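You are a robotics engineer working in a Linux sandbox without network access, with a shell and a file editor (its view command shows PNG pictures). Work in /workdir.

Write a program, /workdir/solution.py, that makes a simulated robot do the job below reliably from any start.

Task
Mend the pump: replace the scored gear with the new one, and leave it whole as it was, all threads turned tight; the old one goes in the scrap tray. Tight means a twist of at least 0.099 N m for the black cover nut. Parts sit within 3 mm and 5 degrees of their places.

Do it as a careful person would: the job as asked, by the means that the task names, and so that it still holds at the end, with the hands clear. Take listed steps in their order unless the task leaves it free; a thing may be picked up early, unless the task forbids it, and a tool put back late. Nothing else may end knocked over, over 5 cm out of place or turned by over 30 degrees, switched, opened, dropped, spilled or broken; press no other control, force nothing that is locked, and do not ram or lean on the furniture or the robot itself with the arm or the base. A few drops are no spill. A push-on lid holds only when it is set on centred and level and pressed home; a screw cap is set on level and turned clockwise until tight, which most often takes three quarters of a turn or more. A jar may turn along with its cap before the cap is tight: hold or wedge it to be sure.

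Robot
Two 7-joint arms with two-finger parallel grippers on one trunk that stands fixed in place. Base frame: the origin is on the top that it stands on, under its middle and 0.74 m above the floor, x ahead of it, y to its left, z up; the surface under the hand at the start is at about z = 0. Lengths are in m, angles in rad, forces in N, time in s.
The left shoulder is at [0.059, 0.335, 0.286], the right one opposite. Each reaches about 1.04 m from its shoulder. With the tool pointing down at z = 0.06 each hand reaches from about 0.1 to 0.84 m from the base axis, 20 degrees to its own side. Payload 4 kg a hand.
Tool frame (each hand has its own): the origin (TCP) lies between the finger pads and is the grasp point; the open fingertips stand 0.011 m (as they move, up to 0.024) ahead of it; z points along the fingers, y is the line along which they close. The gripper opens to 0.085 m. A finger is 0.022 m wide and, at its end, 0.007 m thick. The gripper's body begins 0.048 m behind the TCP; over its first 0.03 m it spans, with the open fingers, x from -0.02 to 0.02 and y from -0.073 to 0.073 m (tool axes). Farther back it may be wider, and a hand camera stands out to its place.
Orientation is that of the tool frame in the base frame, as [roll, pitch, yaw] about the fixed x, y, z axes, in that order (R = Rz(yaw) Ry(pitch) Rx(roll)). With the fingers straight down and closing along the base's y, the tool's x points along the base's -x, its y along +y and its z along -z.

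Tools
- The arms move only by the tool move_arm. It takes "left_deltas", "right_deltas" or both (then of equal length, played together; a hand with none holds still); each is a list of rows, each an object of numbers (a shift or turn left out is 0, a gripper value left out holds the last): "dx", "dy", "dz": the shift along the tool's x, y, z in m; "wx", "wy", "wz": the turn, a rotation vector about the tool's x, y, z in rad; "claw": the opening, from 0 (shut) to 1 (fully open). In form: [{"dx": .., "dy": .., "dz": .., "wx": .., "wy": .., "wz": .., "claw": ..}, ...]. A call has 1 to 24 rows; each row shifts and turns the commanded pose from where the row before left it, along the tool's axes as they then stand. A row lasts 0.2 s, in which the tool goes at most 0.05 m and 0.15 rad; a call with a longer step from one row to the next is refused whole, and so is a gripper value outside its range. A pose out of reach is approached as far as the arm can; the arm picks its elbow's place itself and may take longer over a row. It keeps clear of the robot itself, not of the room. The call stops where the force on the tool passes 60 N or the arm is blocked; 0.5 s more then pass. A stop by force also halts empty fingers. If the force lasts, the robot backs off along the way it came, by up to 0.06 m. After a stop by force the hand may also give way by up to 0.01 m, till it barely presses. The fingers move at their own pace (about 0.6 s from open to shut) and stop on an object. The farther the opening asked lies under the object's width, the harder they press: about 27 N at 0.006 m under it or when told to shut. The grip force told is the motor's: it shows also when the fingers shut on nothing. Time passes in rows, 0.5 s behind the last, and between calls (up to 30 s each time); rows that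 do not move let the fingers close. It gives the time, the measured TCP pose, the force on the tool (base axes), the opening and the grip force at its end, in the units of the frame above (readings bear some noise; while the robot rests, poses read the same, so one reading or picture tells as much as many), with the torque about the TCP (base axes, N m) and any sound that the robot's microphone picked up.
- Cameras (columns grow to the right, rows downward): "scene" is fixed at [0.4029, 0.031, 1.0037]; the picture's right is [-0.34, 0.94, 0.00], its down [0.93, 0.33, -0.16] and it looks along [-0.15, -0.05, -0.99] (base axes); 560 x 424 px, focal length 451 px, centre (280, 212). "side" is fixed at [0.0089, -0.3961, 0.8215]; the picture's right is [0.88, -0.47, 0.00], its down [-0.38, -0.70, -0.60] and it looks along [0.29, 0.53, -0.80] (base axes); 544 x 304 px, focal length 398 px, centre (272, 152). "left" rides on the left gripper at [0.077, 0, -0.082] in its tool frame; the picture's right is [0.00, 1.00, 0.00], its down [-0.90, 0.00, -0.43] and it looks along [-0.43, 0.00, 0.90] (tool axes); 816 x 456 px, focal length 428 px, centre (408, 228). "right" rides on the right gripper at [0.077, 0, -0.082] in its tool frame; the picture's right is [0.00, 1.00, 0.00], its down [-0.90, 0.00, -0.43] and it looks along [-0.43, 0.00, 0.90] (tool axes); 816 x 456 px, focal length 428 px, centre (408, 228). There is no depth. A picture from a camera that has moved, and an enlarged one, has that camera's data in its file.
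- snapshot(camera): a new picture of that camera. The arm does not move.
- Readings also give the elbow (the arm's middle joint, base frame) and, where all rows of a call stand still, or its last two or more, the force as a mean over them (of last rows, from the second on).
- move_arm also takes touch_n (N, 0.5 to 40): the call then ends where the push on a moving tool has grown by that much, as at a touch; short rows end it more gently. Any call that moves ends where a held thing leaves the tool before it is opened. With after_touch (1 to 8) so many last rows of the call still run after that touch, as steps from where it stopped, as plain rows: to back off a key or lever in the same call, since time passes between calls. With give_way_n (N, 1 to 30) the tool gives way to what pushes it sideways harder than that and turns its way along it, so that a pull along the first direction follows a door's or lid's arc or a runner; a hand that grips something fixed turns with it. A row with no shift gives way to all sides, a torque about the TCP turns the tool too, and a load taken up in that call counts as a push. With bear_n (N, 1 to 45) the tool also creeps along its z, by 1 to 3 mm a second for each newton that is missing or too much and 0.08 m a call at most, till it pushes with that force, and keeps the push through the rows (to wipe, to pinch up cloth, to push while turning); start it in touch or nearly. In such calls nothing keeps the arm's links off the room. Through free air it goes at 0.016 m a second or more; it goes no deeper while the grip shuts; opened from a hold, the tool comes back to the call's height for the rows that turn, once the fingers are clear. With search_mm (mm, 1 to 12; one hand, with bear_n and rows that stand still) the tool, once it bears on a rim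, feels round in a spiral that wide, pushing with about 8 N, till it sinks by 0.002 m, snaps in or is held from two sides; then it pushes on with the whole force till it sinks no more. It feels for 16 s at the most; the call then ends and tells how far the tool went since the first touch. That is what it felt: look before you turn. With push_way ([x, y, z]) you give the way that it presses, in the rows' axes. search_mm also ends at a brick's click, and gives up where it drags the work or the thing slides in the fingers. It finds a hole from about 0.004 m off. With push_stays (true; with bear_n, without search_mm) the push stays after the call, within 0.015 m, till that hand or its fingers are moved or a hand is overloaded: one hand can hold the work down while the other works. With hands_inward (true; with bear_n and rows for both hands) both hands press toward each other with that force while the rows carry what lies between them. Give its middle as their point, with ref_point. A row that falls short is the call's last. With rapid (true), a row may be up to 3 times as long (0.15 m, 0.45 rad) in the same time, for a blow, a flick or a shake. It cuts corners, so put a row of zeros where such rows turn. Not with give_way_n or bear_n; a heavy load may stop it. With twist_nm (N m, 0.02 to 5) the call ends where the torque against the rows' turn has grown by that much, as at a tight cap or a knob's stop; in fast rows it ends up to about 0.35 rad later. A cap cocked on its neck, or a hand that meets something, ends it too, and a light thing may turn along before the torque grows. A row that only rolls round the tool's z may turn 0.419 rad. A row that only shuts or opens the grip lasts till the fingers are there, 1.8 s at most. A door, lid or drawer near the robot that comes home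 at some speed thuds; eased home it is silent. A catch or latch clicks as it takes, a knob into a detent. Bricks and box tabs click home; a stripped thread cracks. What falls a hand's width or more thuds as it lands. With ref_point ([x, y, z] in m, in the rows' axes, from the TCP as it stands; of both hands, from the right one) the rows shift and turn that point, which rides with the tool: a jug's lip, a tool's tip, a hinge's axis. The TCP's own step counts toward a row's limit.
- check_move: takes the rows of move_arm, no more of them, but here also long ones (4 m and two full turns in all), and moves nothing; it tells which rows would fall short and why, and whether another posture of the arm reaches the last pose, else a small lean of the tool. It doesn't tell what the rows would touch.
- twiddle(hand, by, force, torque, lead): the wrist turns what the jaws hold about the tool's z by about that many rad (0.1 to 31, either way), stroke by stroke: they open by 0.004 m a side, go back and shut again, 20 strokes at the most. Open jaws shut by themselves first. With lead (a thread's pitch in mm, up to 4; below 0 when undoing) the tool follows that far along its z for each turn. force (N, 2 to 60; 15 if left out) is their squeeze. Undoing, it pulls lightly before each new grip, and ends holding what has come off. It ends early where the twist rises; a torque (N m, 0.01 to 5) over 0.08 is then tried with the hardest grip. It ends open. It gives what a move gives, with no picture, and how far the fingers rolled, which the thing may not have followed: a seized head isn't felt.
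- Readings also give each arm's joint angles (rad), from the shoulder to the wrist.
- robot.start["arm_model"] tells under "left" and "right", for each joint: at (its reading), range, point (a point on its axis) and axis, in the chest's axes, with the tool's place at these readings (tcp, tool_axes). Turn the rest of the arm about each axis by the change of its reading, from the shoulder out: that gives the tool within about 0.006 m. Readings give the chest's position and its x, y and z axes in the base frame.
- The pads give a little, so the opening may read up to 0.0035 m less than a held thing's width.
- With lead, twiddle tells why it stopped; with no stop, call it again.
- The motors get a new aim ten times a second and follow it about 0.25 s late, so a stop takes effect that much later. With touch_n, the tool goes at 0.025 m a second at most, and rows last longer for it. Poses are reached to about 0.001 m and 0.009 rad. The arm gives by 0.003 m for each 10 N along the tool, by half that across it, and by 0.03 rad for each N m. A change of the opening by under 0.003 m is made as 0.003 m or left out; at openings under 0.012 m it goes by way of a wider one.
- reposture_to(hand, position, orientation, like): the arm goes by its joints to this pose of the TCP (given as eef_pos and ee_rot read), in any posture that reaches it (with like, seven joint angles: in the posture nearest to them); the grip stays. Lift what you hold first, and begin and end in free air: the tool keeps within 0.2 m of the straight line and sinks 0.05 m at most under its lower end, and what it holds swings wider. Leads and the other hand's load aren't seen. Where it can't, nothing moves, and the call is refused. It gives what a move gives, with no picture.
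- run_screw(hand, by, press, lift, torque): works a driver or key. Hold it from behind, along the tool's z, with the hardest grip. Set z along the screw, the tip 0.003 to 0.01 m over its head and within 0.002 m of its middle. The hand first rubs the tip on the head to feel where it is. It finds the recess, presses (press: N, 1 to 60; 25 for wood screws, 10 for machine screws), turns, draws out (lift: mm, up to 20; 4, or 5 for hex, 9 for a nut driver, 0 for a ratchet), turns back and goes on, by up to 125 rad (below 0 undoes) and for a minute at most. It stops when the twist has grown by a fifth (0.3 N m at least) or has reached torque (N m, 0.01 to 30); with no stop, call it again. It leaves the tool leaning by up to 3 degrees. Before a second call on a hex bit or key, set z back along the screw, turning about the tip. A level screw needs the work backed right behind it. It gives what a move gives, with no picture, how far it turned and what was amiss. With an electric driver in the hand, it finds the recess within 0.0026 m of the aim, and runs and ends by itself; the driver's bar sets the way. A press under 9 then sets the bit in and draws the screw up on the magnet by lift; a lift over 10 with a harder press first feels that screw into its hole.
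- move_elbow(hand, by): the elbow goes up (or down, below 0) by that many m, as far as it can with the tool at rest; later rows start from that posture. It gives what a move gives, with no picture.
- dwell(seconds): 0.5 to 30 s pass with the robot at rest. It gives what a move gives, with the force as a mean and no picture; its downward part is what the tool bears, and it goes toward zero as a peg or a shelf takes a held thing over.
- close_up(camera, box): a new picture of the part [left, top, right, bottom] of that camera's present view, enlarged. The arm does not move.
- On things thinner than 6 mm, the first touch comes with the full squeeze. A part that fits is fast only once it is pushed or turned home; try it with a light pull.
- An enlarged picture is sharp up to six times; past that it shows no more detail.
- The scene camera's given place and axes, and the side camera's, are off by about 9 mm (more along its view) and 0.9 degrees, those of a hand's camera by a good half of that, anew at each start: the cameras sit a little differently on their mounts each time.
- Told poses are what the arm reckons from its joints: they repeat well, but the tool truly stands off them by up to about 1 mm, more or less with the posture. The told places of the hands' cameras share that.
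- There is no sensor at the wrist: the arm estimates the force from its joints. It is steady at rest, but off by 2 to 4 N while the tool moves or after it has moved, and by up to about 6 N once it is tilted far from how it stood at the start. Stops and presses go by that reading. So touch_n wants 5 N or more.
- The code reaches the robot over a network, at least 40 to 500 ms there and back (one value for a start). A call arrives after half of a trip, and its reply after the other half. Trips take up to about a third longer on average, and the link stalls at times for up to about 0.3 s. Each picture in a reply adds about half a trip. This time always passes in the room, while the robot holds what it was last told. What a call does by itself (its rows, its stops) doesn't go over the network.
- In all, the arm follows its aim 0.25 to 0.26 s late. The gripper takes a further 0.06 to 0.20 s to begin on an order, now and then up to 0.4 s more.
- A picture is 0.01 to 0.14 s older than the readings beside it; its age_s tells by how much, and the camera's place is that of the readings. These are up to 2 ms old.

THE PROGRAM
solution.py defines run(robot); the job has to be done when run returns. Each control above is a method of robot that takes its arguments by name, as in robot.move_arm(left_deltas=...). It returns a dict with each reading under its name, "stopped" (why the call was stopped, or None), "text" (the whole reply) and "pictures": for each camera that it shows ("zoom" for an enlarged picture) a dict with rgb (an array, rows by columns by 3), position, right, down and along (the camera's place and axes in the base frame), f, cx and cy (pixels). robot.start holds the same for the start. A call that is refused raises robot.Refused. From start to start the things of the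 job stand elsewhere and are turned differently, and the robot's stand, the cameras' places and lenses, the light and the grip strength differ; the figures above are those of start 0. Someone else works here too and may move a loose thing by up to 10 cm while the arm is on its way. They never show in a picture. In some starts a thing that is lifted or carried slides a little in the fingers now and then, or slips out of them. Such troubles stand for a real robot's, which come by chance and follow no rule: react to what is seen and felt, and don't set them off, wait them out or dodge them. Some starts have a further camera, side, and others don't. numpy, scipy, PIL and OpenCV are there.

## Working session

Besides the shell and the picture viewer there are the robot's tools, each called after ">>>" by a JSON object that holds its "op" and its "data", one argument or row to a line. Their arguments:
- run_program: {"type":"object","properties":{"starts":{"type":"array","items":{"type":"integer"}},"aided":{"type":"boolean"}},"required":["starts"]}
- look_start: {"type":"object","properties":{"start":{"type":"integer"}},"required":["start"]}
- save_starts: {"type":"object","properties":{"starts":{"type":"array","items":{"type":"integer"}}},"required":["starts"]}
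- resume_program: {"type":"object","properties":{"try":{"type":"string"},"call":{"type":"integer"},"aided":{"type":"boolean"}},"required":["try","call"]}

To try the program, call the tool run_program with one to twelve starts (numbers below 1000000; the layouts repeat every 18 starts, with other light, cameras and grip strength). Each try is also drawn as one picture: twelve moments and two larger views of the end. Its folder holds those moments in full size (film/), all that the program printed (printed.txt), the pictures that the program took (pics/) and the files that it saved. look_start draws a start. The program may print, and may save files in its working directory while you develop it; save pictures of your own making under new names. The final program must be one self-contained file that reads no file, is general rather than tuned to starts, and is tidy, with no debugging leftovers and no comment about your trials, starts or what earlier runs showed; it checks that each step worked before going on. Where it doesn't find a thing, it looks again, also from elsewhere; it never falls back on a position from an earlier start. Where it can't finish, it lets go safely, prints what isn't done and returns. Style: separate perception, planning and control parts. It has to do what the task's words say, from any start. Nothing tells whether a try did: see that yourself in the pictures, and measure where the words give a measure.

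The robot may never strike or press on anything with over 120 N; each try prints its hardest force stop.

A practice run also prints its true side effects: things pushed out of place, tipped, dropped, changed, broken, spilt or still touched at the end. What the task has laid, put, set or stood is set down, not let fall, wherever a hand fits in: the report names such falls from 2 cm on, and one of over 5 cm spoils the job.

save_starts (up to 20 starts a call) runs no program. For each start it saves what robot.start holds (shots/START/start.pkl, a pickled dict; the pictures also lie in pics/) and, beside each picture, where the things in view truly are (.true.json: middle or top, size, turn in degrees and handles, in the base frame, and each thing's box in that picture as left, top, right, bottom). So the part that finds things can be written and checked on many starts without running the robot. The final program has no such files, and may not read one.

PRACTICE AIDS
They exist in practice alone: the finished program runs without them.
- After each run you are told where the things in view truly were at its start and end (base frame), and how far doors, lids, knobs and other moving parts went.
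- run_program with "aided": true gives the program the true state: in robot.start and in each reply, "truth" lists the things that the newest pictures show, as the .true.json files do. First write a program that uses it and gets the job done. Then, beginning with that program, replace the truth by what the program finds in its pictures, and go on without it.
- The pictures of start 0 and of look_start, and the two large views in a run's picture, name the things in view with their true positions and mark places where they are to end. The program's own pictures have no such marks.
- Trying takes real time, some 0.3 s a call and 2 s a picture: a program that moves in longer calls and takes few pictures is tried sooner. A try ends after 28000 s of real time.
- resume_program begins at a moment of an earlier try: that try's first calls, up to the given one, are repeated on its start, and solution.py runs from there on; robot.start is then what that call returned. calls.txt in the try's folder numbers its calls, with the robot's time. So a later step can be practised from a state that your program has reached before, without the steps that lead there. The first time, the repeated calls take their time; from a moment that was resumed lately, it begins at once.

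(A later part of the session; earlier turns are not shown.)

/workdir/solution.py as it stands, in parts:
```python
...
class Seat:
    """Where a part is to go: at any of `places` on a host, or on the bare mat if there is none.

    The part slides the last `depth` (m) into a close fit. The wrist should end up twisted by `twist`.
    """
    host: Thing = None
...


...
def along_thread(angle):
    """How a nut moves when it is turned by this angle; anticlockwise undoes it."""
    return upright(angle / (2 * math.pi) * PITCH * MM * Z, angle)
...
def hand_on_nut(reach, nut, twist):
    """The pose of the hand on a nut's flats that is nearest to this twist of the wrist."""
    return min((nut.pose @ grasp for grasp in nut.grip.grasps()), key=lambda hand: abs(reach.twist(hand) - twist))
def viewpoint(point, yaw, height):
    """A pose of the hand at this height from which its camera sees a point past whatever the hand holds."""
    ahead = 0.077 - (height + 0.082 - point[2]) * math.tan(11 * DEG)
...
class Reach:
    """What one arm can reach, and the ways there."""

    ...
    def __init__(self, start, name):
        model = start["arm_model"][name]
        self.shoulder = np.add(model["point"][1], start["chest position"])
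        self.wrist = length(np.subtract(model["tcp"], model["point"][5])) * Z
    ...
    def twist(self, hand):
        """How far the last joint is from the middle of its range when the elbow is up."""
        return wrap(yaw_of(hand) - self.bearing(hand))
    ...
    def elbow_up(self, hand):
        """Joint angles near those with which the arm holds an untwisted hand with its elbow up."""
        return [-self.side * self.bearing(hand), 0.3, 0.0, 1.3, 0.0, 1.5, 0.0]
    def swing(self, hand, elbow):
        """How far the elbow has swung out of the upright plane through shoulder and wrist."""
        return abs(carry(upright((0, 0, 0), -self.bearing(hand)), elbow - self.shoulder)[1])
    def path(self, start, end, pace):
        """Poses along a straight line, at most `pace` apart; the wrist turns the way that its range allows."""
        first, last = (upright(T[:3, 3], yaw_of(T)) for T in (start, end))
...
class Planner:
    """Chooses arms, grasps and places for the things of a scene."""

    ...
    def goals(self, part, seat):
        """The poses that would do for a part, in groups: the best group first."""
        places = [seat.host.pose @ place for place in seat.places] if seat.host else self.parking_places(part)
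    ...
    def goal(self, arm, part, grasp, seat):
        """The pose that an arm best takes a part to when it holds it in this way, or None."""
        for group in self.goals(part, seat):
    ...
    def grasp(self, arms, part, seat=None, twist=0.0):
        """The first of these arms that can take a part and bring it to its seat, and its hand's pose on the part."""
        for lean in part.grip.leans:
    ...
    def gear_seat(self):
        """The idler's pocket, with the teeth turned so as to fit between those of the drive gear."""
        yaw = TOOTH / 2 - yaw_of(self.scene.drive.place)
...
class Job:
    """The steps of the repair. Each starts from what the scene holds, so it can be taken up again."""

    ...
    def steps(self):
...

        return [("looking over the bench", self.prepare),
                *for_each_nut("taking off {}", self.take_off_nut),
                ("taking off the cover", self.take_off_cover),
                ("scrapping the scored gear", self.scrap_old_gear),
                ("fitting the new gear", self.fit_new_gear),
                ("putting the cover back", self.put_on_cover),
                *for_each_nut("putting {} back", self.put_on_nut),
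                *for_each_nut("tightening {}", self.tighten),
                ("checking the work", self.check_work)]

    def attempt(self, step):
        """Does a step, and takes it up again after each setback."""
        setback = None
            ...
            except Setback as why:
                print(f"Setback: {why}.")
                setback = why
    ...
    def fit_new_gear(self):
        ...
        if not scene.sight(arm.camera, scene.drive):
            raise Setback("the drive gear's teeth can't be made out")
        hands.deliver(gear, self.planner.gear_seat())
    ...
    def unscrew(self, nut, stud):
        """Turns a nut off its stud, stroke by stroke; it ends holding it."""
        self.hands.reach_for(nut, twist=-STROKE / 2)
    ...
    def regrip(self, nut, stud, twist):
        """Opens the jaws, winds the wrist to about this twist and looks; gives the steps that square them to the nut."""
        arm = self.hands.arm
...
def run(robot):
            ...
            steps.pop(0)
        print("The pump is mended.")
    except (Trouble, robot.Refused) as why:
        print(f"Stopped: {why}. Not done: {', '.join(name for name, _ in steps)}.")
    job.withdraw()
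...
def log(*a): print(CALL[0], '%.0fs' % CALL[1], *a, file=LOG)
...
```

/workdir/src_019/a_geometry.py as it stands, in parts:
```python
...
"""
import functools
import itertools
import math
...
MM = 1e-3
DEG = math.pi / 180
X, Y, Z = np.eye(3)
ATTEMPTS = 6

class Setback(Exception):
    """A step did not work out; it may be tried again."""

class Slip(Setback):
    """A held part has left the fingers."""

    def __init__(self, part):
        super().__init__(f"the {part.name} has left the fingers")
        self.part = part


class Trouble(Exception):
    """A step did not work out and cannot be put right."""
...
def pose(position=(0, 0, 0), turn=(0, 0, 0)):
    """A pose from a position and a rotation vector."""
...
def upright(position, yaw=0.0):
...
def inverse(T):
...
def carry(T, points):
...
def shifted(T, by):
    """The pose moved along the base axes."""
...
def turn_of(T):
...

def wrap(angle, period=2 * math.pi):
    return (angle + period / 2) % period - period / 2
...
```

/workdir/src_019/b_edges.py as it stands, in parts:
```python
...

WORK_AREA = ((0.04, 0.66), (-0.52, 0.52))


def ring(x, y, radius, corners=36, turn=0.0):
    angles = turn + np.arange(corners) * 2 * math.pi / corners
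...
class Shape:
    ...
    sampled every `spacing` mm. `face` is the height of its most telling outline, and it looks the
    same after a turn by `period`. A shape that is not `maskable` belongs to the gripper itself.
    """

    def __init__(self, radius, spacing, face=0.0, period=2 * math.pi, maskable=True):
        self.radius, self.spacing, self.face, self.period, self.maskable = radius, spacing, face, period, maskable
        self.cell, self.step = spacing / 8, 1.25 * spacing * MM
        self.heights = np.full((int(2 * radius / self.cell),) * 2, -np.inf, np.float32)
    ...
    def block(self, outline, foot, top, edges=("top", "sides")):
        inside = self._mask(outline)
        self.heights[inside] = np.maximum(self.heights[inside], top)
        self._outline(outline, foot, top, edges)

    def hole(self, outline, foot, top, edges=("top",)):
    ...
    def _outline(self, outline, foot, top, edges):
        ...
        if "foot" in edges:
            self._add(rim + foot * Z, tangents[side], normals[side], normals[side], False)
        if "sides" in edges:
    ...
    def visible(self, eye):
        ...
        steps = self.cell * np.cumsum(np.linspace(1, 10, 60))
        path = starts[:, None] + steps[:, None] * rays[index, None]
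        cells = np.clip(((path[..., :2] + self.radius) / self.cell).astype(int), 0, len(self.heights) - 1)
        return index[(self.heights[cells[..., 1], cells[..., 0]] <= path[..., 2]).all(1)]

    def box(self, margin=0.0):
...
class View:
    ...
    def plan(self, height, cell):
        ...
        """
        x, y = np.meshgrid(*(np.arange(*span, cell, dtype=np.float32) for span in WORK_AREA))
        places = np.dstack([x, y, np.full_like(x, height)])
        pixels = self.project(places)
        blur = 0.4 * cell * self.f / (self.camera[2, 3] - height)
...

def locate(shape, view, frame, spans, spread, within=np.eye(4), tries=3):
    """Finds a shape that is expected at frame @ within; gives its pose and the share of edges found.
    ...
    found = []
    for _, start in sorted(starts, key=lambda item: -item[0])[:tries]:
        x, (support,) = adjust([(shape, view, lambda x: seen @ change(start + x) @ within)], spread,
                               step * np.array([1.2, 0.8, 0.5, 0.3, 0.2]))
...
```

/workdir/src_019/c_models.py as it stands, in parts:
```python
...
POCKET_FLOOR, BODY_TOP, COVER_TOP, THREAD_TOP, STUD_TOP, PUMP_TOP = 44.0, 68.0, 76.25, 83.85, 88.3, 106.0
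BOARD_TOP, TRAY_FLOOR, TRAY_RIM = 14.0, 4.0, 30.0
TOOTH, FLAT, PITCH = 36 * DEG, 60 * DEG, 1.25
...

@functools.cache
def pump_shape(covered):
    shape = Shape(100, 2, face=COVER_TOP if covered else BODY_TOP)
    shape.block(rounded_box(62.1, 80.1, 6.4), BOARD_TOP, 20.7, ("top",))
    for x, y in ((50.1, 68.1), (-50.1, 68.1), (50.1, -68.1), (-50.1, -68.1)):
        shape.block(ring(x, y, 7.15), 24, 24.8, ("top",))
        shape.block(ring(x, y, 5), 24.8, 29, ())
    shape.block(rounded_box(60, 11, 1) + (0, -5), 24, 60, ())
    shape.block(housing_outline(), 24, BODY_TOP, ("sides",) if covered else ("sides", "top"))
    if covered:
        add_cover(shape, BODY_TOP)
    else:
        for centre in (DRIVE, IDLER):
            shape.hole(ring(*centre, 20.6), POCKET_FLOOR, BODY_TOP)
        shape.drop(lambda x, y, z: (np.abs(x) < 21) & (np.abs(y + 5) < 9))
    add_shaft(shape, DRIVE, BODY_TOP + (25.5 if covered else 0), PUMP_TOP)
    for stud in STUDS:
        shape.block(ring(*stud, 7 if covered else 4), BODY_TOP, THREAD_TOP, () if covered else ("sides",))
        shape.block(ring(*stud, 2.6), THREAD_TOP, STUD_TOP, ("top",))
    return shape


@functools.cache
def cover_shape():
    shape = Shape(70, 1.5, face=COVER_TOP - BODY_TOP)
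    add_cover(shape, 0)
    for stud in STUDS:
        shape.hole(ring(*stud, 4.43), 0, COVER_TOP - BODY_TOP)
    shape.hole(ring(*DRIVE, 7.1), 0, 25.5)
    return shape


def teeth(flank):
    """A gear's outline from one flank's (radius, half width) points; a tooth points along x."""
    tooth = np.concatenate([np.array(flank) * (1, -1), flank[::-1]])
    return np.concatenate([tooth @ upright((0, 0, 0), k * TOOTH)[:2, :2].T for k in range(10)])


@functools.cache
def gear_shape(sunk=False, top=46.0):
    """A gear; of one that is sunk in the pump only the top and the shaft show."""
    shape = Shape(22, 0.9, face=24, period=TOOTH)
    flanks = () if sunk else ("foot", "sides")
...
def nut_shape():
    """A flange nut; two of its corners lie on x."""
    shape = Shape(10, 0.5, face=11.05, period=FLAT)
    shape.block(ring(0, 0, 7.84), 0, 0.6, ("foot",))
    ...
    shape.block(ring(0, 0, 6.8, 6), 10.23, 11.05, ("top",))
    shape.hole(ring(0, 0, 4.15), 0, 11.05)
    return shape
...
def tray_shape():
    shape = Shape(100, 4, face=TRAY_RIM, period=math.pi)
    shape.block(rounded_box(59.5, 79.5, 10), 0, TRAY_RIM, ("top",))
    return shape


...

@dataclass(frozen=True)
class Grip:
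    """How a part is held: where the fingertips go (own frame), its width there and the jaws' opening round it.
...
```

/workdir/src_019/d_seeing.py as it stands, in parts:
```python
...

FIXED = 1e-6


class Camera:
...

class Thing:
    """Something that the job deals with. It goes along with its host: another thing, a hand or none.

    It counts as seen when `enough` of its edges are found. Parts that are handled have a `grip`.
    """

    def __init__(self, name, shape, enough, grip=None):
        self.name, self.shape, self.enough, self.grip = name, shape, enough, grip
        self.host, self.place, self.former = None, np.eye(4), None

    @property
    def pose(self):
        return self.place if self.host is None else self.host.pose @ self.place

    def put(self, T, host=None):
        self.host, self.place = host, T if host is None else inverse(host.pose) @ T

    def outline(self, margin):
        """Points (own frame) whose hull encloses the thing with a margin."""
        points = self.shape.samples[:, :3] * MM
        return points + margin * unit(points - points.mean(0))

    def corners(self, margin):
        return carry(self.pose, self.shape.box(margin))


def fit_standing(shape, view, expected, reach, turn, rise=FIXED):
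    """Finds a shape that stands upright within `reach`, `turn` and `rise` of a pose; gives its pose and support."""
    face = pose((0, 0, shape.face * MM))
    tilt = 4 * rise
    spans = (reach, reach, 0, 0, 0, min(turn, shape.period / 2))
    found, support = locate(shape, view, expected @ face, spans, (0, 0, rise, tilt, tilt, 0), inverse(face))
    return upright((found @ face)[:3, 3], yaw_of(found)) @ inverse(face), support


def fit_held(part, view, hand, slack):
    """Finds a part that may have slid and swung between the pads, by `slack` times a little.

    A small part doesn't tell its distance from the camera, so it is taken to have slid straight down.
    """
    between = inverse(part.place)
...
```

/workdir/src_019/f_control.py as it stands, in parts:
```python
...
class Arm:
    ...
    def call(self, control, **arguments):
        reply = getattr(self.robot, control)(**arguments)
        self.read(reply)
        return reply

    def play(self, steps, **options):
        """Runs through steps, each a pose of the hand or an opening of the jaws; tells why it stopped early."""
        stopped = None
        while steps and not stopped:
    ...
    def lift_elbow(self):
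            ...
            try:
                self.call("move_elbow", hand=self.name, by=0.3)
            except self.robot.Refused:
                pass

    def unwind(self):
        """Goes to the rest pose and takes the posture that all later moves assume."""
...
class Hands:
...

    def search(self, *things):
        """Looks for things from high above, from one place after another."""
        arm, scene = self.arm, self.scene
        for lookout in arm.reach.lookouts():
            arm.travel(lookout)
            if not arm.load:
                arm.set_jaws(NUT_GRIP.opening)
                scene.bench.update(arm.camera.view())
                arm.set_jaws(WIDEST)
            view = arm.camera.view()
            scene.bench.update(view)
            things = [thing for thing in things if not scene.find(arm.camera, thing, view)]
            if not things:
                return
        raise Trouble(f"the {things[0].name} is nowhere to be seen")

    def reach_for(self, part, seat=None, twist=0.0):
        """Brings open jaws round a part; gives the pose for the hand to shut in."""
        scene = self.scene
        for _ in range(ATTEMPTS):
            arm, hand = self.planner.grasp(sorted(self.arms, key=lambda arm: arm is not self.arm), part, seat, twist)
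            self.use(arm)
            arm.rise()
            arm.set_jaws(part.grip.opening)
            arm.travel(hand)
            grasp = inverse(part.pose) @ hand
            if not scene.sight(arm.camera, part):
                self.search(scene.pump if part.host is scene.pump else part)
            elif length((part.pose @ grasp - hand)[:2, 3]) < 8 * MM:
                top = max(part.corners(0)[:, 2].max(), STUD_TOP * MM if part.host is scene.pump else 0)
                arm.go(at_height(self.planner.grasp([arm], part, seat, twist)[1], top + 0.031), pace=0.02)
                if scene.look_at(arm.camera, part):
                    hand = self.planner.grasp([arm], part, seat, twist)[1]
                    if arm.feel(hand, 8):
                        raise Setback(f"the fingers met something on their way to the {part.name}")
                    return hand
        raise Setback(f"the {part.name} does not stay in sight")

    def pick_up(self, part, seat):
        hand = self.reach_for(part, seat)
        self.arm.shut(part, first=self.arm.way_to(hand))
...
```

```bash
cd /workdir && p() { awk -v a=$2 -v b=$3 '$1>=a && $1<=b' runs/019_start$1/log.txt | sed -E 's/ +/ /g; s/ q \[[^]]*\]//; s/ err [^w]*w/ w/' | cut -c1-${4:-165}; echo; }; n=$(grep "fit#166 " runs/019_start34/log.txt | cut -d' ' -f1); p 34 $((n-3)) $((n+14)); grep -h "nut()" runs/019_start34/log.txt | awk '$1>150 && $1<285' | grep -E " -?0\.0\) " | cut -c1-120
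```

```text
470 906s r move 18 (330.5 -6.9 147.1) y60.0 t0.2 w 20.5 ff 0 F [-1 1 0] 
471 906s fit#165 nut() (330.8 -6.8 0.0) y119.2 t0.0 sup 0.67 n 318 mv [ 0.2 -0. 0. ] -0.9 TRUE [330. -7. 6.] 30.0 0
472 909s r move 7 (330.6 -7.0 41.8) y59.6 t0.1 w 20.5 ff 0 F [-1 1 0] 
473 909s fit#166 nut() (325.7 -5.3 0.0) y112.2 t0.0 sup 0.01 n 280 mv [-5.1 1.4 0. ] -7.0 TRUE [331. -87. 6.] 41.0 0
474 911s r move 5 (330.7 -6.8 146.7) y59.1 t0.1 w 20.5 ff 0 F [-1 2 0] 
475 912s r move 1 (330.4 -6.7 146.6) y59.1 t0.1 w 20.5 ff 0 F [-1 2 0] 
476 913s r move 2 (330.7 -6.9 145.4) y59.1 t0.0 w 20.5 ff 0 F [-1 2 1] 
477 913s fit#167 nut() (333.3 -8.5 0.0) y90.7 t0.0 sup 0.00 n 334 mv [ 2.5 -1.8 -0. ] -28.5 TRUE [331. -87. 6.] 41.0 0
478 918s r move 20 (329.9 -19.6 360.2) y-179.8 t25.4 w 20.5 ff 0 F [ 0 1 -1] 
479 919s r move 1 (330.0 -19.7 360.3) y-179.9 t25.3 w 20.5 ff 0 F [ 0 1 -1] 
481 921s r move 1 (330.1 -19.7 360.1) y-179.9 t25.3 w 84.7 ff 0 F [ 0 1 -1] 
483 921s fit#170 nut() (208.8 -42.9 0.0) y2.5 t0.0 sup 0.38 n 334 mv [1.5 0.4 0. ] -5.2 TRUE [223. -39. 82.] -145.0 0
484 921s fit#171 nut() (163.0 -157.3 0.0) y14.0 t0.0 sup 0.37 n 337 mv [ 0.6 -1. 0. ] 6.4 TRUE [ 185. -134. 82.] 160.0 0
485 921s fit#172 nut() (329.9 -87.4 -0.0) y10.3 t0.0 sup 0.90 n 334 mv [-0.2 0.4 -0. ] 2.6 TRUE [331. -87. 6.] 41.0 0
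486 927s r move 1 (330.1 -19.7 360.0) y-179.9 t25.3 w 19.6 ff 0 F [ 0 1 -1] 
487 931s r move 18 (329.6 -87.2 146.0) y70.2 t0.1 w 19.6 ff 0 F [0 0 0] 

165 344s    fit#59 nut() (376.1 34.6 0.0) y120.3 t0.0 sup 0.63 n 318 mv [ 0.1 -0.3  0. ] 0.1 TRUE [376.  35.   6.] 30.0 
264 515s    fit#103 nut() (330.6 -6.7 0.0) y120.1 t0.0 sup 0.55 n 318 mv [-0.4  0.3  0. ] 0.0 TRUE [330.  -7.   6.] 30.0
```

```bash
cd /workdir
ls runs/019_start28/film | head -20; ls shots/0 shots/0/pics 2>/dev/null | head -20; python - <<'E'
import json,numpy as np,cv2,pickle,sys
sys.path.insert(0,'tools')
from dev import *
from mont import mont
ims=[]
for st,cam,arm in ((0,'side','left'),(0,'side','right'),(0,'scene','left'),(0,'scene','right')):
    s=pickle.load(open(f'shots/{st}/start.pkl','rb'));p=s['pictures'][cam]
    C=np.eye(4);C[:3]=np.column_stack([p[k] for k in('right','down','along','position')]);v=View(p,C)
    H=pose(s[arm+'_eef_pos'],Rotation.from_euler('xyz',s[arm+'_ee_rot']).as_rotvec())@FLIP
    im=cv2.resize(p['rgb'],None,fx=3,fy=3,interpolation=cv2.INTER_CUBIC)
    for box in (((45,100),(-45,45),(65,115)),((-20,20),(-73,73),(48,78)),((-45,45),(-45,45),(78,200))):
        P=np.array(list(itertools.product(*box)))*MM;q=(v.project(carry(H,P))*3).astype(int)
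        for i in range(8):
            for j in (1,2,4):
                if not i&j: cv2.line(im,tuple(map(int,q[i])),tuple(map(int,q[i|j])),(255,0,255),1)
    c=(v.project(carry(H,np.array([0.02,0,0.08])))*3).astype(int);im=np.pad(im,((300,300),(300,300),(0,0)))
    ims.append(im[max(0,c[1]+50):c[1]+550,max(0,c[0]):c[0]+600]);print(c//3)
mont([i for i in ims if i.size],2).save('view/o.png')
E
```

```text
00_0s.png
01_45s.png
02_86s.png
03_114s.png
04_167s.png
05_236s.png
06_335s.png
07_465s.png
08_641s.png
09_755s.png
10_892s.png
11_1042s.png
shots/0:
pics
start.pkl

shots/0/pics:
000_left.json
000_left.png
000_left.true.json
000_right.json
000_right.png
000_right.true.json
000_scene.json
000_scene.png
000_scene.true.json
000_side.json
000_side.png
000_side.true.json
[304  -4]
[456 117]
[393 320]
[113 215]
```

View /workdir/view/o.png

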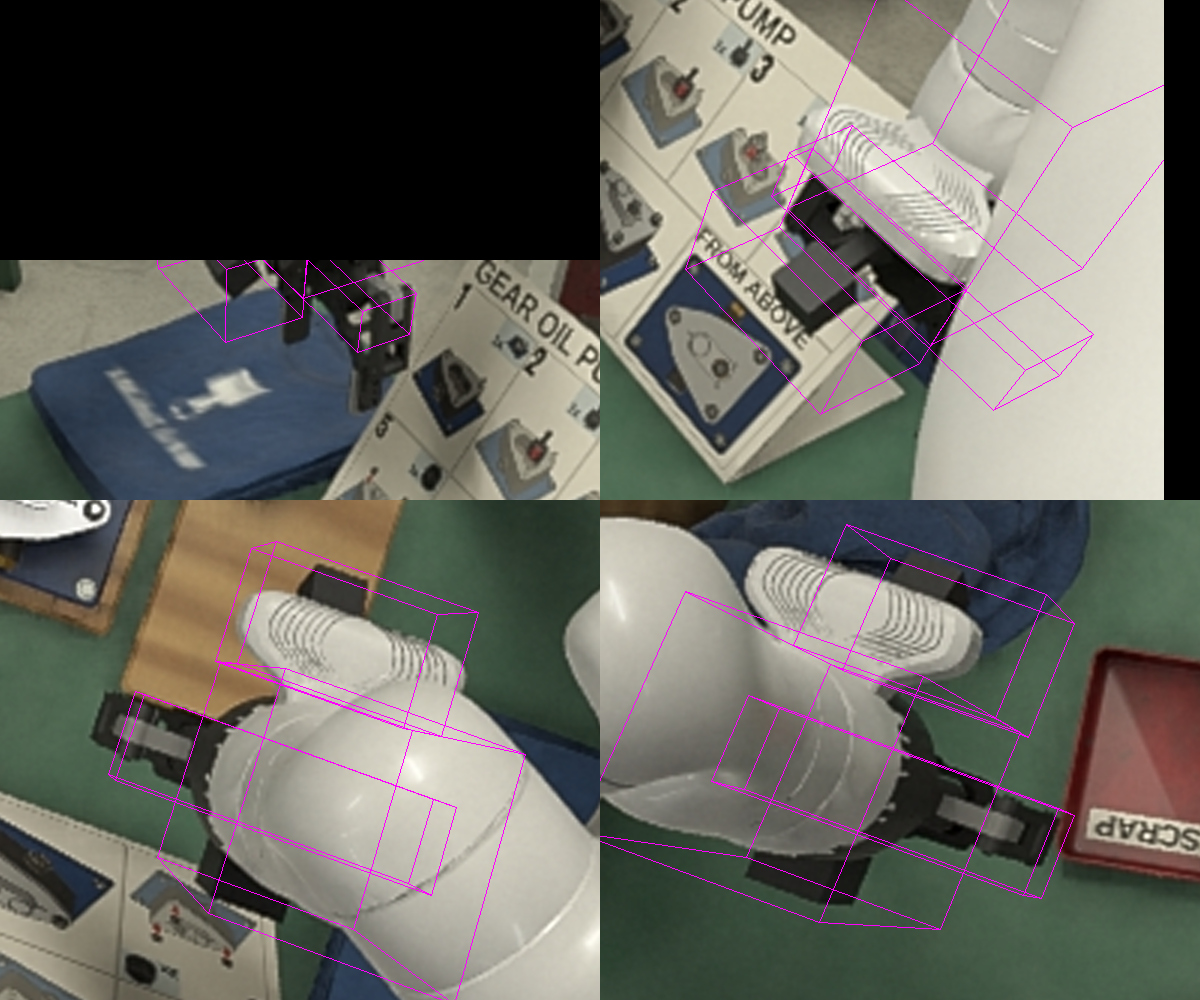

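```bash
cd /workdir && python - <<'E'
def sub(f,a,b):
    s=open(f).read(); assert s.count(a)==1,(f,a,s.count(a)); open(f,'w').write(s.replace(a,b))
A='src/a_geometry.py'
sub(A,'ATTEMPTS = 6','ATTEMPTS = 12')
sub(A,'''class Slip(Setback):
    """A held part has left the fingers."""

    def __init__(self, part):
        super().__init__(f"the {part.name} has left the fingers")
        self.part = part
''','''class Missing(Setback):
    """A thing is not where it was thought to be."""

    def __init__(self, thing):
        super().__init__(f"the {thing.name} is not where it was")
        self.thing = thing


class Slip(Setback):
    """A held part has left the fingers."""

    def __init__(self, part):
        super().__init__(f"the {part.name} has left the fingers")
        self.part = part
''')
sub(A,'''def wrap(angle''','''def on_ray(eye, points, height):
    """Where the rays from an eye through points are at this height."""
    rays = points - eye
    return eye + rays * (height - eye[2]) / rays[..., 2:]


def crossing(first, second):
    """Where two rays, each given by two points, come nearest to each other; and by how much they miss."""
    (a, b), (c, d) = first, second
    shares = np.linalg.lstsq(np.column_stack([b - a, c - d]), c - a, rcond=None)[0]
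    near, other = a + shares[0] * (b - a), c + shares[1] * (d - c)
    return (near + other) / 2, length(near - other)


def wrap(angle''')
B='src/b_edges.py'
sub(B,'''    same after a turn by `period`. A shape that is not `maskable` belongs to the gripper itself.
    """

    def __init__(self, radius, spacing, face=0.0, period=2 * math.pi, maskable=True):
        self.radius, self.spacing, self.face, self.period, self.maskable = radius, spacing, face, period, maskable
''','''    same after a turn by `period`. On a flat floor it can rest at any of `tilts`. A shape that is not
    `maskable` belongs to the gripper itself.
    """

    def __init__(self, radius, spacing, face=0.0, period=2 * math.pi, tilts=(0.0,), maskable=True):
        self.radius, self.spacing, self.face, self.period = radius, spacing, face, period
        self.tilts, self.maskable, self.bottom = tilts, maskable, 0.0
''')
sub(B,'''        self.heights[inside] = np.maximum(self.heights[inside], top)
''','''        self.heights[inside] = np.maximum(self.heights[inside], top)
        self.bottom = min(self.bottom, foot)
''')
sub(B,'''tangents[side], normals[side], normals[side], False)''','''tangents[side], normals[side], -Z, False)''')
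sub(B,'''        path = starts[:, None] + steps[:, None] * rays[index, None]
        cells = np.clip(((path[..., :2] + self.radius) / self.cell).astype(int), 0, len(self.heights) - 1)
        return index[(self.heights[cells[..., 1], cells[..., 0]] <= path[..., 2]).all(1)]
''','''        return index[~self.contains(starts[:, None] + steps[:, None] * rays[index, None]).any(1)]

    def contains(self, points):
        """Which points (mm, in the shape's frame) lie inside it."""
        cells = np.clip(((points[..., :2] + self.radius) / self.cell).astype(int), 0, len(self.heights) - 1)
        return (self.bottom < points[..., 2]) & (points[..., 2] < self.heights[cells[..., 1], cells[..., 0]])

    def lowest(self, T):
        """The height of the shape's lowest point when it is at this pose."""
        return carry(T, self.samples[:, :3] * MM)[:, 2].min()

    def middle(self):
        return self.samples[:, :3].mean(0) * MM
''')
sub(B,'''    for _, start in sorted(starts, key=lambda item: -item[0])[:tries]:
''','''    for start in [np.zeros(6)] + [start for _, start in sorted(starts, key=lambda item: -item[0])[:tries]]:
''')
sub(B,'within=np.eye(4), tries=3','within, tries=3')
open(B,'a').write('''

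def spots(view, radius, count):
    """The places on the bench where a patch of about this radius stands out most from what is round it."""
    image, clear, places = view.plan(0, radius / 4)
    colours = cv2.GaussianBlur(np.log(image + 15), (0, 0), 1.6)
    around = [np.roll(colours, np.round(offset).astype(int), (0, 1)) for offset in ring(0, 0, 7, 8)]
    contrast = np.sort(np.linalg.norm(around - colours, axis=3), axis=0)[:3].mean(0)
    inside = cv2.erode(clear.astype(np.uint8), np.ones((7, 7)))
    return [places[cell] for cell in peaks(contrast * inside, places, radius, count)]
''')
C='src/c_models.py'
sub(C,'''BOARD_TOP, TRAY_FLOOR, TRAY_RIM = 14.0, 4.0, 30.0''','''BOARD_TOP, PLATE_TOP, TRAY_FLOOR, TRAY_RIM = 14.0, 20.7, 4.0, 30.0''')
sub(C,'BOARD_TOP, 20.7, ("top",)','BOARD_TOP, PLATE_TOP, ("top",)')
sub(C,'''face=24, period=TOOTH)''','''face=24, period=TOOTH, tilts=(0.0, 90 * DEG, 120 * DEG))''')
sub(C,'''face=11.05, period=FLAT)''','''face=11.05, period=FLAT, tilts=(0.0, 97.5 * DEG, math.pi))''')
sub(C,'''    shape.hole(ring(0, 0, 4.15), 0, 11.05)''','''    shape.hole(ring(0, 0, 4.15), 0, 11.05, ("top", "foot"))''')
sub(C,'''0, TRAY_RIM, ("top",))
''','''0, TRAY_RIM, ("top",))
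    shape.hole(rounded_box(54, 74, 8), TRAY_FLOOR, TRAY_RIM, ())
''')
s=open(C).read();a=s.index('@dataclass(frozen=True)\nclass Grip')
s=s[:a]+'''@functools.cache
def hand_points(opening):
    """Points (hand's frame) all through the fingers, the gripper's body, the camera and the wrist."""
    boxes = [(box.min(0), box.max(0), 5 * MM) for box in finger_boxes(opening + 3 * MM)]
    for sides in (((-20, 20), (-73, 73), (48, 78)), ((-60, 45), (-45, 45), (78, 150)),
                  ((40, 100), (-18, 18), (72, 125)), ((-45, 85), (-48, 48), (135, 250))):
        boxes.append((*np.transpose(sides) * MM, 10 * MM))
    return np.concatenate([(low + high) / 2 + grid((high - low) / 2, step) for low, high, step in boxes])


@dataclass(frozen=True)
class Grip:
    """How a part is held: where the fingertips go (own frame), its width there and the jaws' opening round it.

    The hand may stand at any of `yaws` to the part and at any of `leans`, the earlier the better.
    """
    tips: tuple
    width: float
    opening: float
    yaws: tuple = (0.0, math.pi)
    leans: tuple = (0.0,)
    round: bool = False

    def leaning(self, lean):
        """The pose of a hand that leans so far toward its camera, with its fingertips down to the origin's height."""
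        hinge = (4.93 + 6.07 * (math.cos(lean) + abs(math.sin(lean)))) * MM
        return pose(hinge * Z, lean * Y) @ pose((fingertip(self.width) - 11 * MM) * Z)


NUT_GRIP = Grip((0, 0, 2.6 * MM), 13 * MM, 20 * MM, tuple(np.arange(6) * FLAT))
COVER_GRIP = Grip((0, -5 * MM, 10.5 * MM), 26 * MM, 40 * MM, (90 * DEG, -90 * DEG))
GEAR_GRIP = Grip((0, 0, 27.5 * MM), 13 * MM, 22 * MM, tuple(np.arange(40) * 9 * DEG),
                 tuple(np.array([0, 15, -15, 30, -30]) * DEG), round=True)

# A part that has fallen over is held across its body, with the hand leaning so that it can roll it upright.
ROLL_LEANS = tuple(np.array([25, -35, 12, -20, 0]) * DEG)
FALLEN_NUT_GRIP = Grip((0, 0, 5 * MM), 15.5 * MM, 24 * MM, leans=ROLL_LEANS)
FALLEN_GEAR_GRIP = Grip((0, 0, 12 * MM), 37.5 * MM, 50 * MM, leans=ROLL_LEANS)
'''
open(C,'w').write(s)

D='src/d_seeing.py'
s=open(D).read();a=s.index('class Thing:')
s=s[:a]+'''class Thing:
    """Something that the job deals with. It goes along with its host: another thing, a hand or none.

    It counts as seen when `enough` of its edges are found. Parts that are handled have `grips`: one for
    when they stand, and maybe one for when they have fallen over.
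    """

    def __init__(self, name, shape, enough, *grips):
        self.name, self.shape, self.enough, self.grips = name, shape, enough, grips
        self.host, self.place, self.former, self.fallen = None, np.eye(4), None, False

    @property
    def pose(self):
        return self.place if self.host is None else self.host.pose @ self.place

    @property
    def grip(self):
        return self.grips[-1 if self.fallen else 0]

    def put(self, T, host=None):
        self.host, self.place = host, T if host is None else inverse(host.pose) @ T

    def outline(self, margin):
        """Points (own frame) whose hull encloses the thing with a margin."""
        points = self.shape.samples[:, :3] * MM
        return points + margin * unit(points - points.mean(0))

    def corners(self, margin):
        return carry(self.pose, self.shape.box(margin))


def fit_resting(shape, view, expected, reach, turn, rise=FIXED):
    """Finds a shape that rests within `reach`, `turn` and `rise` of a pose; gives its pose and support."""
    face = shape.face * MM * Z
    frame = pose(carry(expected, face))
    spans, spread = (reach, reach, 0, 0, 0, min(turn, shape.period / 2)), (0, 0, rise, 4 * rise, 4 * rise, 0)
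    found, support = locate(shape, view, frame, spans, spread, inverse(frame) @ expected)
    return upright(carry(found, face), yaw_of(found @ inverse(expected))) @ inverse(frame) @ expected, support


def fit_loose(shape, view, spot, floors):
    """Finds the likeliest way for a shape to lie on one of these floors, where the picture shows a spot."""
    reach, lean = 0.35 * shape.radius * MM, 0.1 if shape.radius > SMALL else FIXED
    fits = []
    for floor, tilt in itertools.product(floors, shape.tilts):
        rest = pose(turn=tilt * Y) @ pose(turn=shape.period / 2 * Z) @ pose(-shape.middle())
        frame = pose(on_ray(view.camera[:3, 3], spot, floor - shape.lowest(rest)))
        turn = math.pi if math.sin(tilt) > 0.1 else shape.period / 2
        fits.append(locate(shape, view, frame, (reach, reach, 0, 0, 0, turn), (0, 0, 10 * MM, lean, lean, 0), rest))
    return max(fits, key=lambda fit: fit[1])


def fit_along(shape, view, eye, seeming):
    """Finds a shape that seemed to have some pose from another eye, and so how far from that it really is."""
    middle, lean = carry(seeming, shape.middle()), 0.05 if shape.radius > SMALL else FIXED
    frame = pose(middle, np.cross(Z, unit(eye - middle)))
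    found, support = locate(shape, view, frame, (2 * MM, 2 * MM, 24 * MM, 0, 0, 0), (0, 0, 0, lean, lean, 0.05),
                            inverse(frame) @ seeming)
    again = carry(found, shape.middle())
    middle, miss = crossing((eye, middle), (view.camera[:3, 3], again))
    return shifted(found, middle - again), support if miss < 3 * MM else 0.0


def fit_held(part, view, hand, slack):
    """Finds a part that may have slid and swung between the pads, by `slack` times a little.

    A small part doesn't tell its distance from the camera, so it is taken to have slid straight down.
    """
    between = inverse(part.place)
    pivot = upright(np.add(part.grip.tips, (0, 0, 6 * MM)), yaw_of(between))
    spin = part.shape.period / 2 if part.grip.round else 0
    across = 3 * MM * slack if part.shape.radius > SMALL else 0
    spans = (across, 0, 3 * MM * slack, 0, 8 * DEG * slack, spin)
    spread = (FIXED, 1 * MM, 0, FIXED, 0, 0.02)
    return locate(part.shape, view, hand @ part.place @ pivot, spans, spread, inverse(pivot))


def height_over(seat, found, view):
    """How far above its seat a part is that must be on the seat's axis and seems to be at `found`."""
    eye = view.camera[:3, 3]
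    ray = found[:3, 3] - eye
    share = (seat[:2, 3] - eye[:2]) @ ray[:2] / (ray[:2] @ ray[:2])
    return eye[2] + share * ray[2] - seat[2, 3]


def tints(colours):
    """Colours without their brightness."""
    logs = np.log(colours + 8)
    return logs - logs.mean(-1, keepdims=True)


def redness(colours):
    """Above 0 for the tray's red, below 0 for green, blue and the brown of wood."""
    red, green, blue = np.moveaxis(tints(colours), -1, 0)
    return np.minimum(red - green, red - 2 * green + blue)


def is_red_inside(view, tray):
    pixels = view.project(carry(tray, grid((0.05, 0.07, 0), 0.005) + TRAY_RIM * MM * Z))
    pixels = pixels[view.is_clear(pixels)]
    red = redness(lookup(view.blurred(2), pixels))
    return len(red) > 100 and np.mean(red > 0.15) > 0.5 and np.mean(red < -0.3) < 0.08


def red_patch(view):
    """The pose of the largest red patch in a picture, with y along its length; a list of one or none."""
    image, clear, places = view.plan(TRAY_RIM * MM, 2 * MM)
    red = cv2.medianBlur(((redness(image) > 0.15) & clear).astype(np.uint8), 3)
    _, labels, sizes, _ = cv2.connectedComponentsWithStats(red)
    if sizes[1:, 4].max(initial=0) < 1000:
        return []
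    centre, (wide, long), turn = cv2.minAreaRect(np.float32(places[labels == 1 + sizes[1:, 4].argmax(), :2]))
    return [upright((*centre, 0), (turn + (90 if wide > long else 0)) * DEG)]


class Bench:
    """Maps of where the green mat is bare, and of where things stand that are no part of the job."""

    CELL = 3 * MM

    def __init__(self):
        self.places = work_area(0, self.CELL)
        self.bare, self.foreign = np.zeros((2, *self.places.shape[:2]), bool)
        self.heights, self.mat = np.zeros(self.bare.shape), None

    def update(self, view):
        image, clear, _ = view.plan(0, self.CELL)
        tint = tints(image)
        if self.mat is None:
            self.mat = np.median(tint[clear & (tint.argmax(2) == 1)], 0)
        matches = np.linalg.norm(tint - self.mat, axis=2) < 0.65 * length(self.mat)
        self.bare[clear] = cv2.medianBlur(matches.astype(np.uint8), 3)[clear] > 0

    def survey(self, view, known):
        """Renews both maps from high above. What is neither mat, wood nor a known body is taken to rise steeply."""
        self.update(view)
        image, clear, _ = view.plan(0, self.CELL)
        red, _, blue = np.moveaxis(tints(image), -1, 0)
        foreign = self._without(~self.bare & (red - blue < 0.45), [on_ray(view.camera[:3, 3], body, 0) for body in known])
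        self.foreign[clear] = foreign[clear] > 0
        self.heights = 4 * self.CELL * cv2.distanceTransform(self.foreign.astype(np.uint8), cv2.DIST_L2, 5)

    def room(self, outline, obstacles):
        """For every cell: how much bare mat would lie round an outline that was put there, with these obstacles."""
        polygon = cv2.convexHull(np.round(outline[:, :2] / self.CELL).astype(np.int32))
        half = np.abs(polygon).max()
        footprint = cv2.fillConvexPoly(np.zeros((2 * half + 1,) * 2, np.uint8), polygon + half, 1)
        bare = np.pad(self._without(self.bare, obstacles), 1)
        return cv2.erode(cv2.distanceTransform(bare, cv2.DIST_L2, 5)[1:-1, 1:-1], footprint) * self.CELL

    def cells(self, points):
        """The rows and columns of the cells under points."""
        cells = np.round((points - self.places[0, 0])[..., 1::-1] / self.CELL).astype(int)
        return tuple(np.clip(cells, 0, np.array(self.bare.shape) - 1).T)

    def _without(self, mask, bodies):
        mask = mask.astype(np.uint8)
        for points in bodies:
            cv2.fillConvexPoly(mask, cv2.convexHull(np.column_stack(self.cells(points)[::-1]).astype(np.int32)), 0)
        return mask


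class Scene:
    """What is known of the things on the bench, and the looks that renew it."""

    def __init__(self):
        self.bench = Bench()
        self.pump = Thing("pump", pump_shape(True), 0.55)
        self.tray = Thing("scrap tray", tray_shape(), 0.4)
        self.cover = Thing("cover", cover_shape(), 0.55, COVER_GRIP)
        self.drive = Thing("drive gear", gear_shape(True, PUMP_TOP - POCKET_FLOOR), 0.45)
        self.old_gear = Thing("scored gear", gear_shape(True), 0.45, GEAR_GRIP, FALLEN_GEAR_GRIP)
        self.new_gear = Thing("new gear", gear_shape(), 0.45, GEAR_GRIP, FALLEN_GEAR_GRIP)
        self.nuts = [Thing(f"{which} nut", nut_shape(), 0.4, NUT_GRIP, FALLEN_NUT_GRIP)
                     for which in ("first", "second", "third")]
        self.parts = [self.cover, self.old_gear, self.new_gear, *self.nuts]
        self.things = [self.pump, self.tray, self.drive, *self.parts]
        self.cover.put(in_pump((0, 0), BODY_TOP), self.pump)
        self.drive.put(in_pump(DRIVE, POCKET_FLOOR), self.pump)
        self.old_gear.put(in_pump(IDLER, POCKET_FLOOR), self.pump)
        for nut, stud in zip(self.nuts, STUDS):
            nut.put(in_pump(stud, COVER_TOP), self.pump)

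    def move(self, thing, T, host=None):
        """Notes where a thing is now, and with that what shows of the pump and the gears."""
        thing.put(T, host)
        self.pump.shape = pump_shape(self.cover.host is self.pump)
        for gear in (self.old_gear, self.new_gear):
            gear.shape = gear_shape(True) if gear.host is self.pump else gear_shape()

    def sees(self, thing, view, reach=4 * MM):
        """Whether a picture shows a thing about where it should be; if so, its pose is renewed."""
        turn = math.pi if thing.shape.period <= FLAT and not thing.fallen else 3 * DEG
        rise = 1 * MM if thing is self.pump else FIXED
        found, support = fit_resting(thing.shape, view, thing.pose, reach, turn, rise)
        if support < thing.enough or (thing is self.tray and not is_red_inside(view, found)):
            return False
        thing.put(found, thing.host)
        return True

    def look_at(self, camera, thing, reach=4 * MM):
        return self.sees(thing, camera.view(thing.corners(reach + 3 * MM)), reach)

    def confirm(self, camera, *things):
        """Makes sure that things are still about where they were, and renews their poses."""
        for thing in filter(None, things):
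            if not self.look_at(camera, thing):
                raise Missing(thing)

    def look_at_load(self, arm):
        """Renews how the held part sits between the fingers."""
        part = arm.load
        for slack in (1, 3):
            view = arm.camera.view(part.corners(5 * MM * slack), subject=part)
            found, support = fit_held(part, view, arm.pose, slack)
            if support > part.enough:
                return part.put(found, arm)
        raise Setback(f"the {part.name} can't be made out between the fingers")

    def look_at_nut(self, camera, nut, stud):
        """Renews the yaw of a nut on its stud, and its height if that is clearly not as reckoned."""
        view = camera.view()
        reckoned = nut.place[2, 3]
        if not (self.sees(self.pump, view, 2 * MM) and self.sees(nut, view, 2 * MM)):
            raise Setback(f"the {nut.name} can't be made out on its stud")
        foot = self.pump.pose @ in_pump(stud, 0)
        height = height_over(foot, nut.pose, view)
        height = reckoned if abs(height - reckoned) < 1 * MM else height
        nut.put(upright(foot[:3, 3] + height * Z, yaw_of(nut.pose)), self.pump)

    def is_in_tray(self, T):
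        return np.all(np.abs((inverse(self.tray.pose) @ T)[:2, 3]) < (0.055, 0.075))


class Search:
    """The search for one thing in pictures from high above. A loose part has to show from two places."""

    def __init__(self, scene, thing):
        self.scene, self.thing, self.lead = scene, thing, None

    def finds(self, camera, view):
        """Goes on with a whole picture from a new place; tells whether the thing is found now."""
        scene, thing = self.scene, self.thing
        if not thing.grips:
            return self._finds_standing(camera, view)
        if thing.host is scene.pump and scene.look_at(camera, thing):
            return True
        shape = gear_shape() if thing.grips[0] is GEAR_GRIP else thing.shape
        if self.lead:
            eye, seeming = self.lead
            found, support = fit_along(shape, camera.view(carry(seeming, shape.box(12 * MM))), eye, seeming)
            if support > thing.enough:
                self._settle(shape, found)
                return True
        self.lead = self._best_lead(camera, view, shape)
        return False

    def _finds_standing(self, camera, view):
        thing, last = self.thing, self.thing.pose
        for candidate in red_patch(view) if thing is self.scene.tray else scan(thing.shape, view, 0, 4):
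            thing.put(candidate)
            if self.scene.look_at(camera, thing, 2 * thing.shape.step):
                return True
        thing.put(last)
        return False

    def _best_lead(self, camera, view, shape):
        """Looks closely at what might be the part; gives the eye and the pose that it seems to have, or None."""
        eye, radius = view.camera[:3, 3], 0.8 * shape.radius * MM
        twins = [on_ray(eye, carry(other.pose, other.shape.middle()), 0) for other in self.scene.things
                 if other is not self.thing and other.shape.radius == shape.radius]
        lead, best = None, self.thing.enough
        for spot in spots(view, radius, 16):
            if all(length(spot - twin) > radius for twin in twins):
                over_pump = length(on_ray(eye, spot, BODY_TOP * MM)[:2] - self.scene.pump.pose[:2, 3]) < 0.07
                floors = np.array([BOARD_TOP / 2, BODY_TOP, STUD_TOP][:3 if over_pump else 1]) * MM
                found, support = fit_loose(shape, camera.view(spot + grid((2 * radius,) * 2 + (0,), 1)), spot, floors)
                if support > best:
                    lead, best = (eye, found), support
                if best > 0.7:
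                    break
        return lead

    def _settle(self, shape, found):
        """Notes the part's pose: upright and on a known floor if it is nearly so."""
        scene, part = self.scene, self.thing
        if tilt_of(found) < 4 * DEG:
            found = upright(found[:3, 3], yaw_of(found))
        in_tray = scene.is_in_tray(found @ pose(shape.middle()))
        floors = [TRAY_FLOOR] if in_tray else [0, BOARD_TOP, PLATE_TOP, POCKET_FLOOR, BODY_TOP, COVER_TOP]
        gap = min((floor * MM - shape.lowest(found) for floor in floors), key=abs)
        stayed = length((found - part.pose)[:2, 3]) < 3 * MM and tilt_of(found) < 4 * DEG
        host = scene.tray if in_tray else scene.pump if stayed and part.host is scene.pump else None
        scene.move(part, shifted(found, gap * Z) if abs(gap) < 3.5 * MM else found, host)
        part.fallen = tilt_of(found) > 35 * DEG
'''
s=s.replace('FIXED = 1e-6\n','FIXED = 1e-6\nSMALL = 15.0\n')
open(D,'w').write(s)
sub(B,'''        x, y = np.meshgrid(*(np.arange(*span, cell, dtype=np.float32) for span in WORK_AREA))
        places = np.dstack([x, y, np.full_like(x, height)])
''','''        places = work_area(height, cell)
''')
sub(B,'''WORK_AREA = ((0.04, 0.66), (-0.52, 0.52))


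def ring''','''def work_area(height, cell):
    """The places of a grid over the bench: rows along y, columns along x."""
    x, y = np.meshgrid(np.arange(0.04, 0.66, cell), np.arange(-0.52, 0.52, cell))
    return np.dstack([x, y, np.full_like(x, height)])


def ring''')
E
cat > src/e_planning.py <<'E'


# ======================================================================================
# Planning
# ======================================================================================
# A hand's frame lies at the grasp point, with z up its wrist and x toward its camera.

CARRY_HEIGHT = (PUMP_TOP + 15) * MM
STROKE = 240 * DEG


@dataclass(frozen=True)
class Seat:
    """Where a part is to go: at any of `places` on a host, or on the bare mat if there is none.

    The part slides the last `depth` (m) into a close fit. The wrist should end up twisted by `twist`.
    """
    host: Thing
    places: tuple
    depth: float = 0.0
    twist: float = 0.0


def turns_of(T, period):
    """A pose, turned about its own z by every multiple of an angle."""
    return [T @ pose(turn=yaw * Z) for yaw in np.arange(0, 2 * math.pi - 1e-6, period)]


def along_thread(angle):
    """How a nut moves when it is turned by this angle; anticlockwise undoes it."""
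    return upright(angle / (2 * math.pi) * PITCH * MM * Z, angle)


def at_height(T, height):
    return shifted(T, (height - T[2, 3]) * Z)


def hands_on(part, lean=0.0):
    """The poses in which a hand with this lean can shut on a part."""
    grip = part.grip
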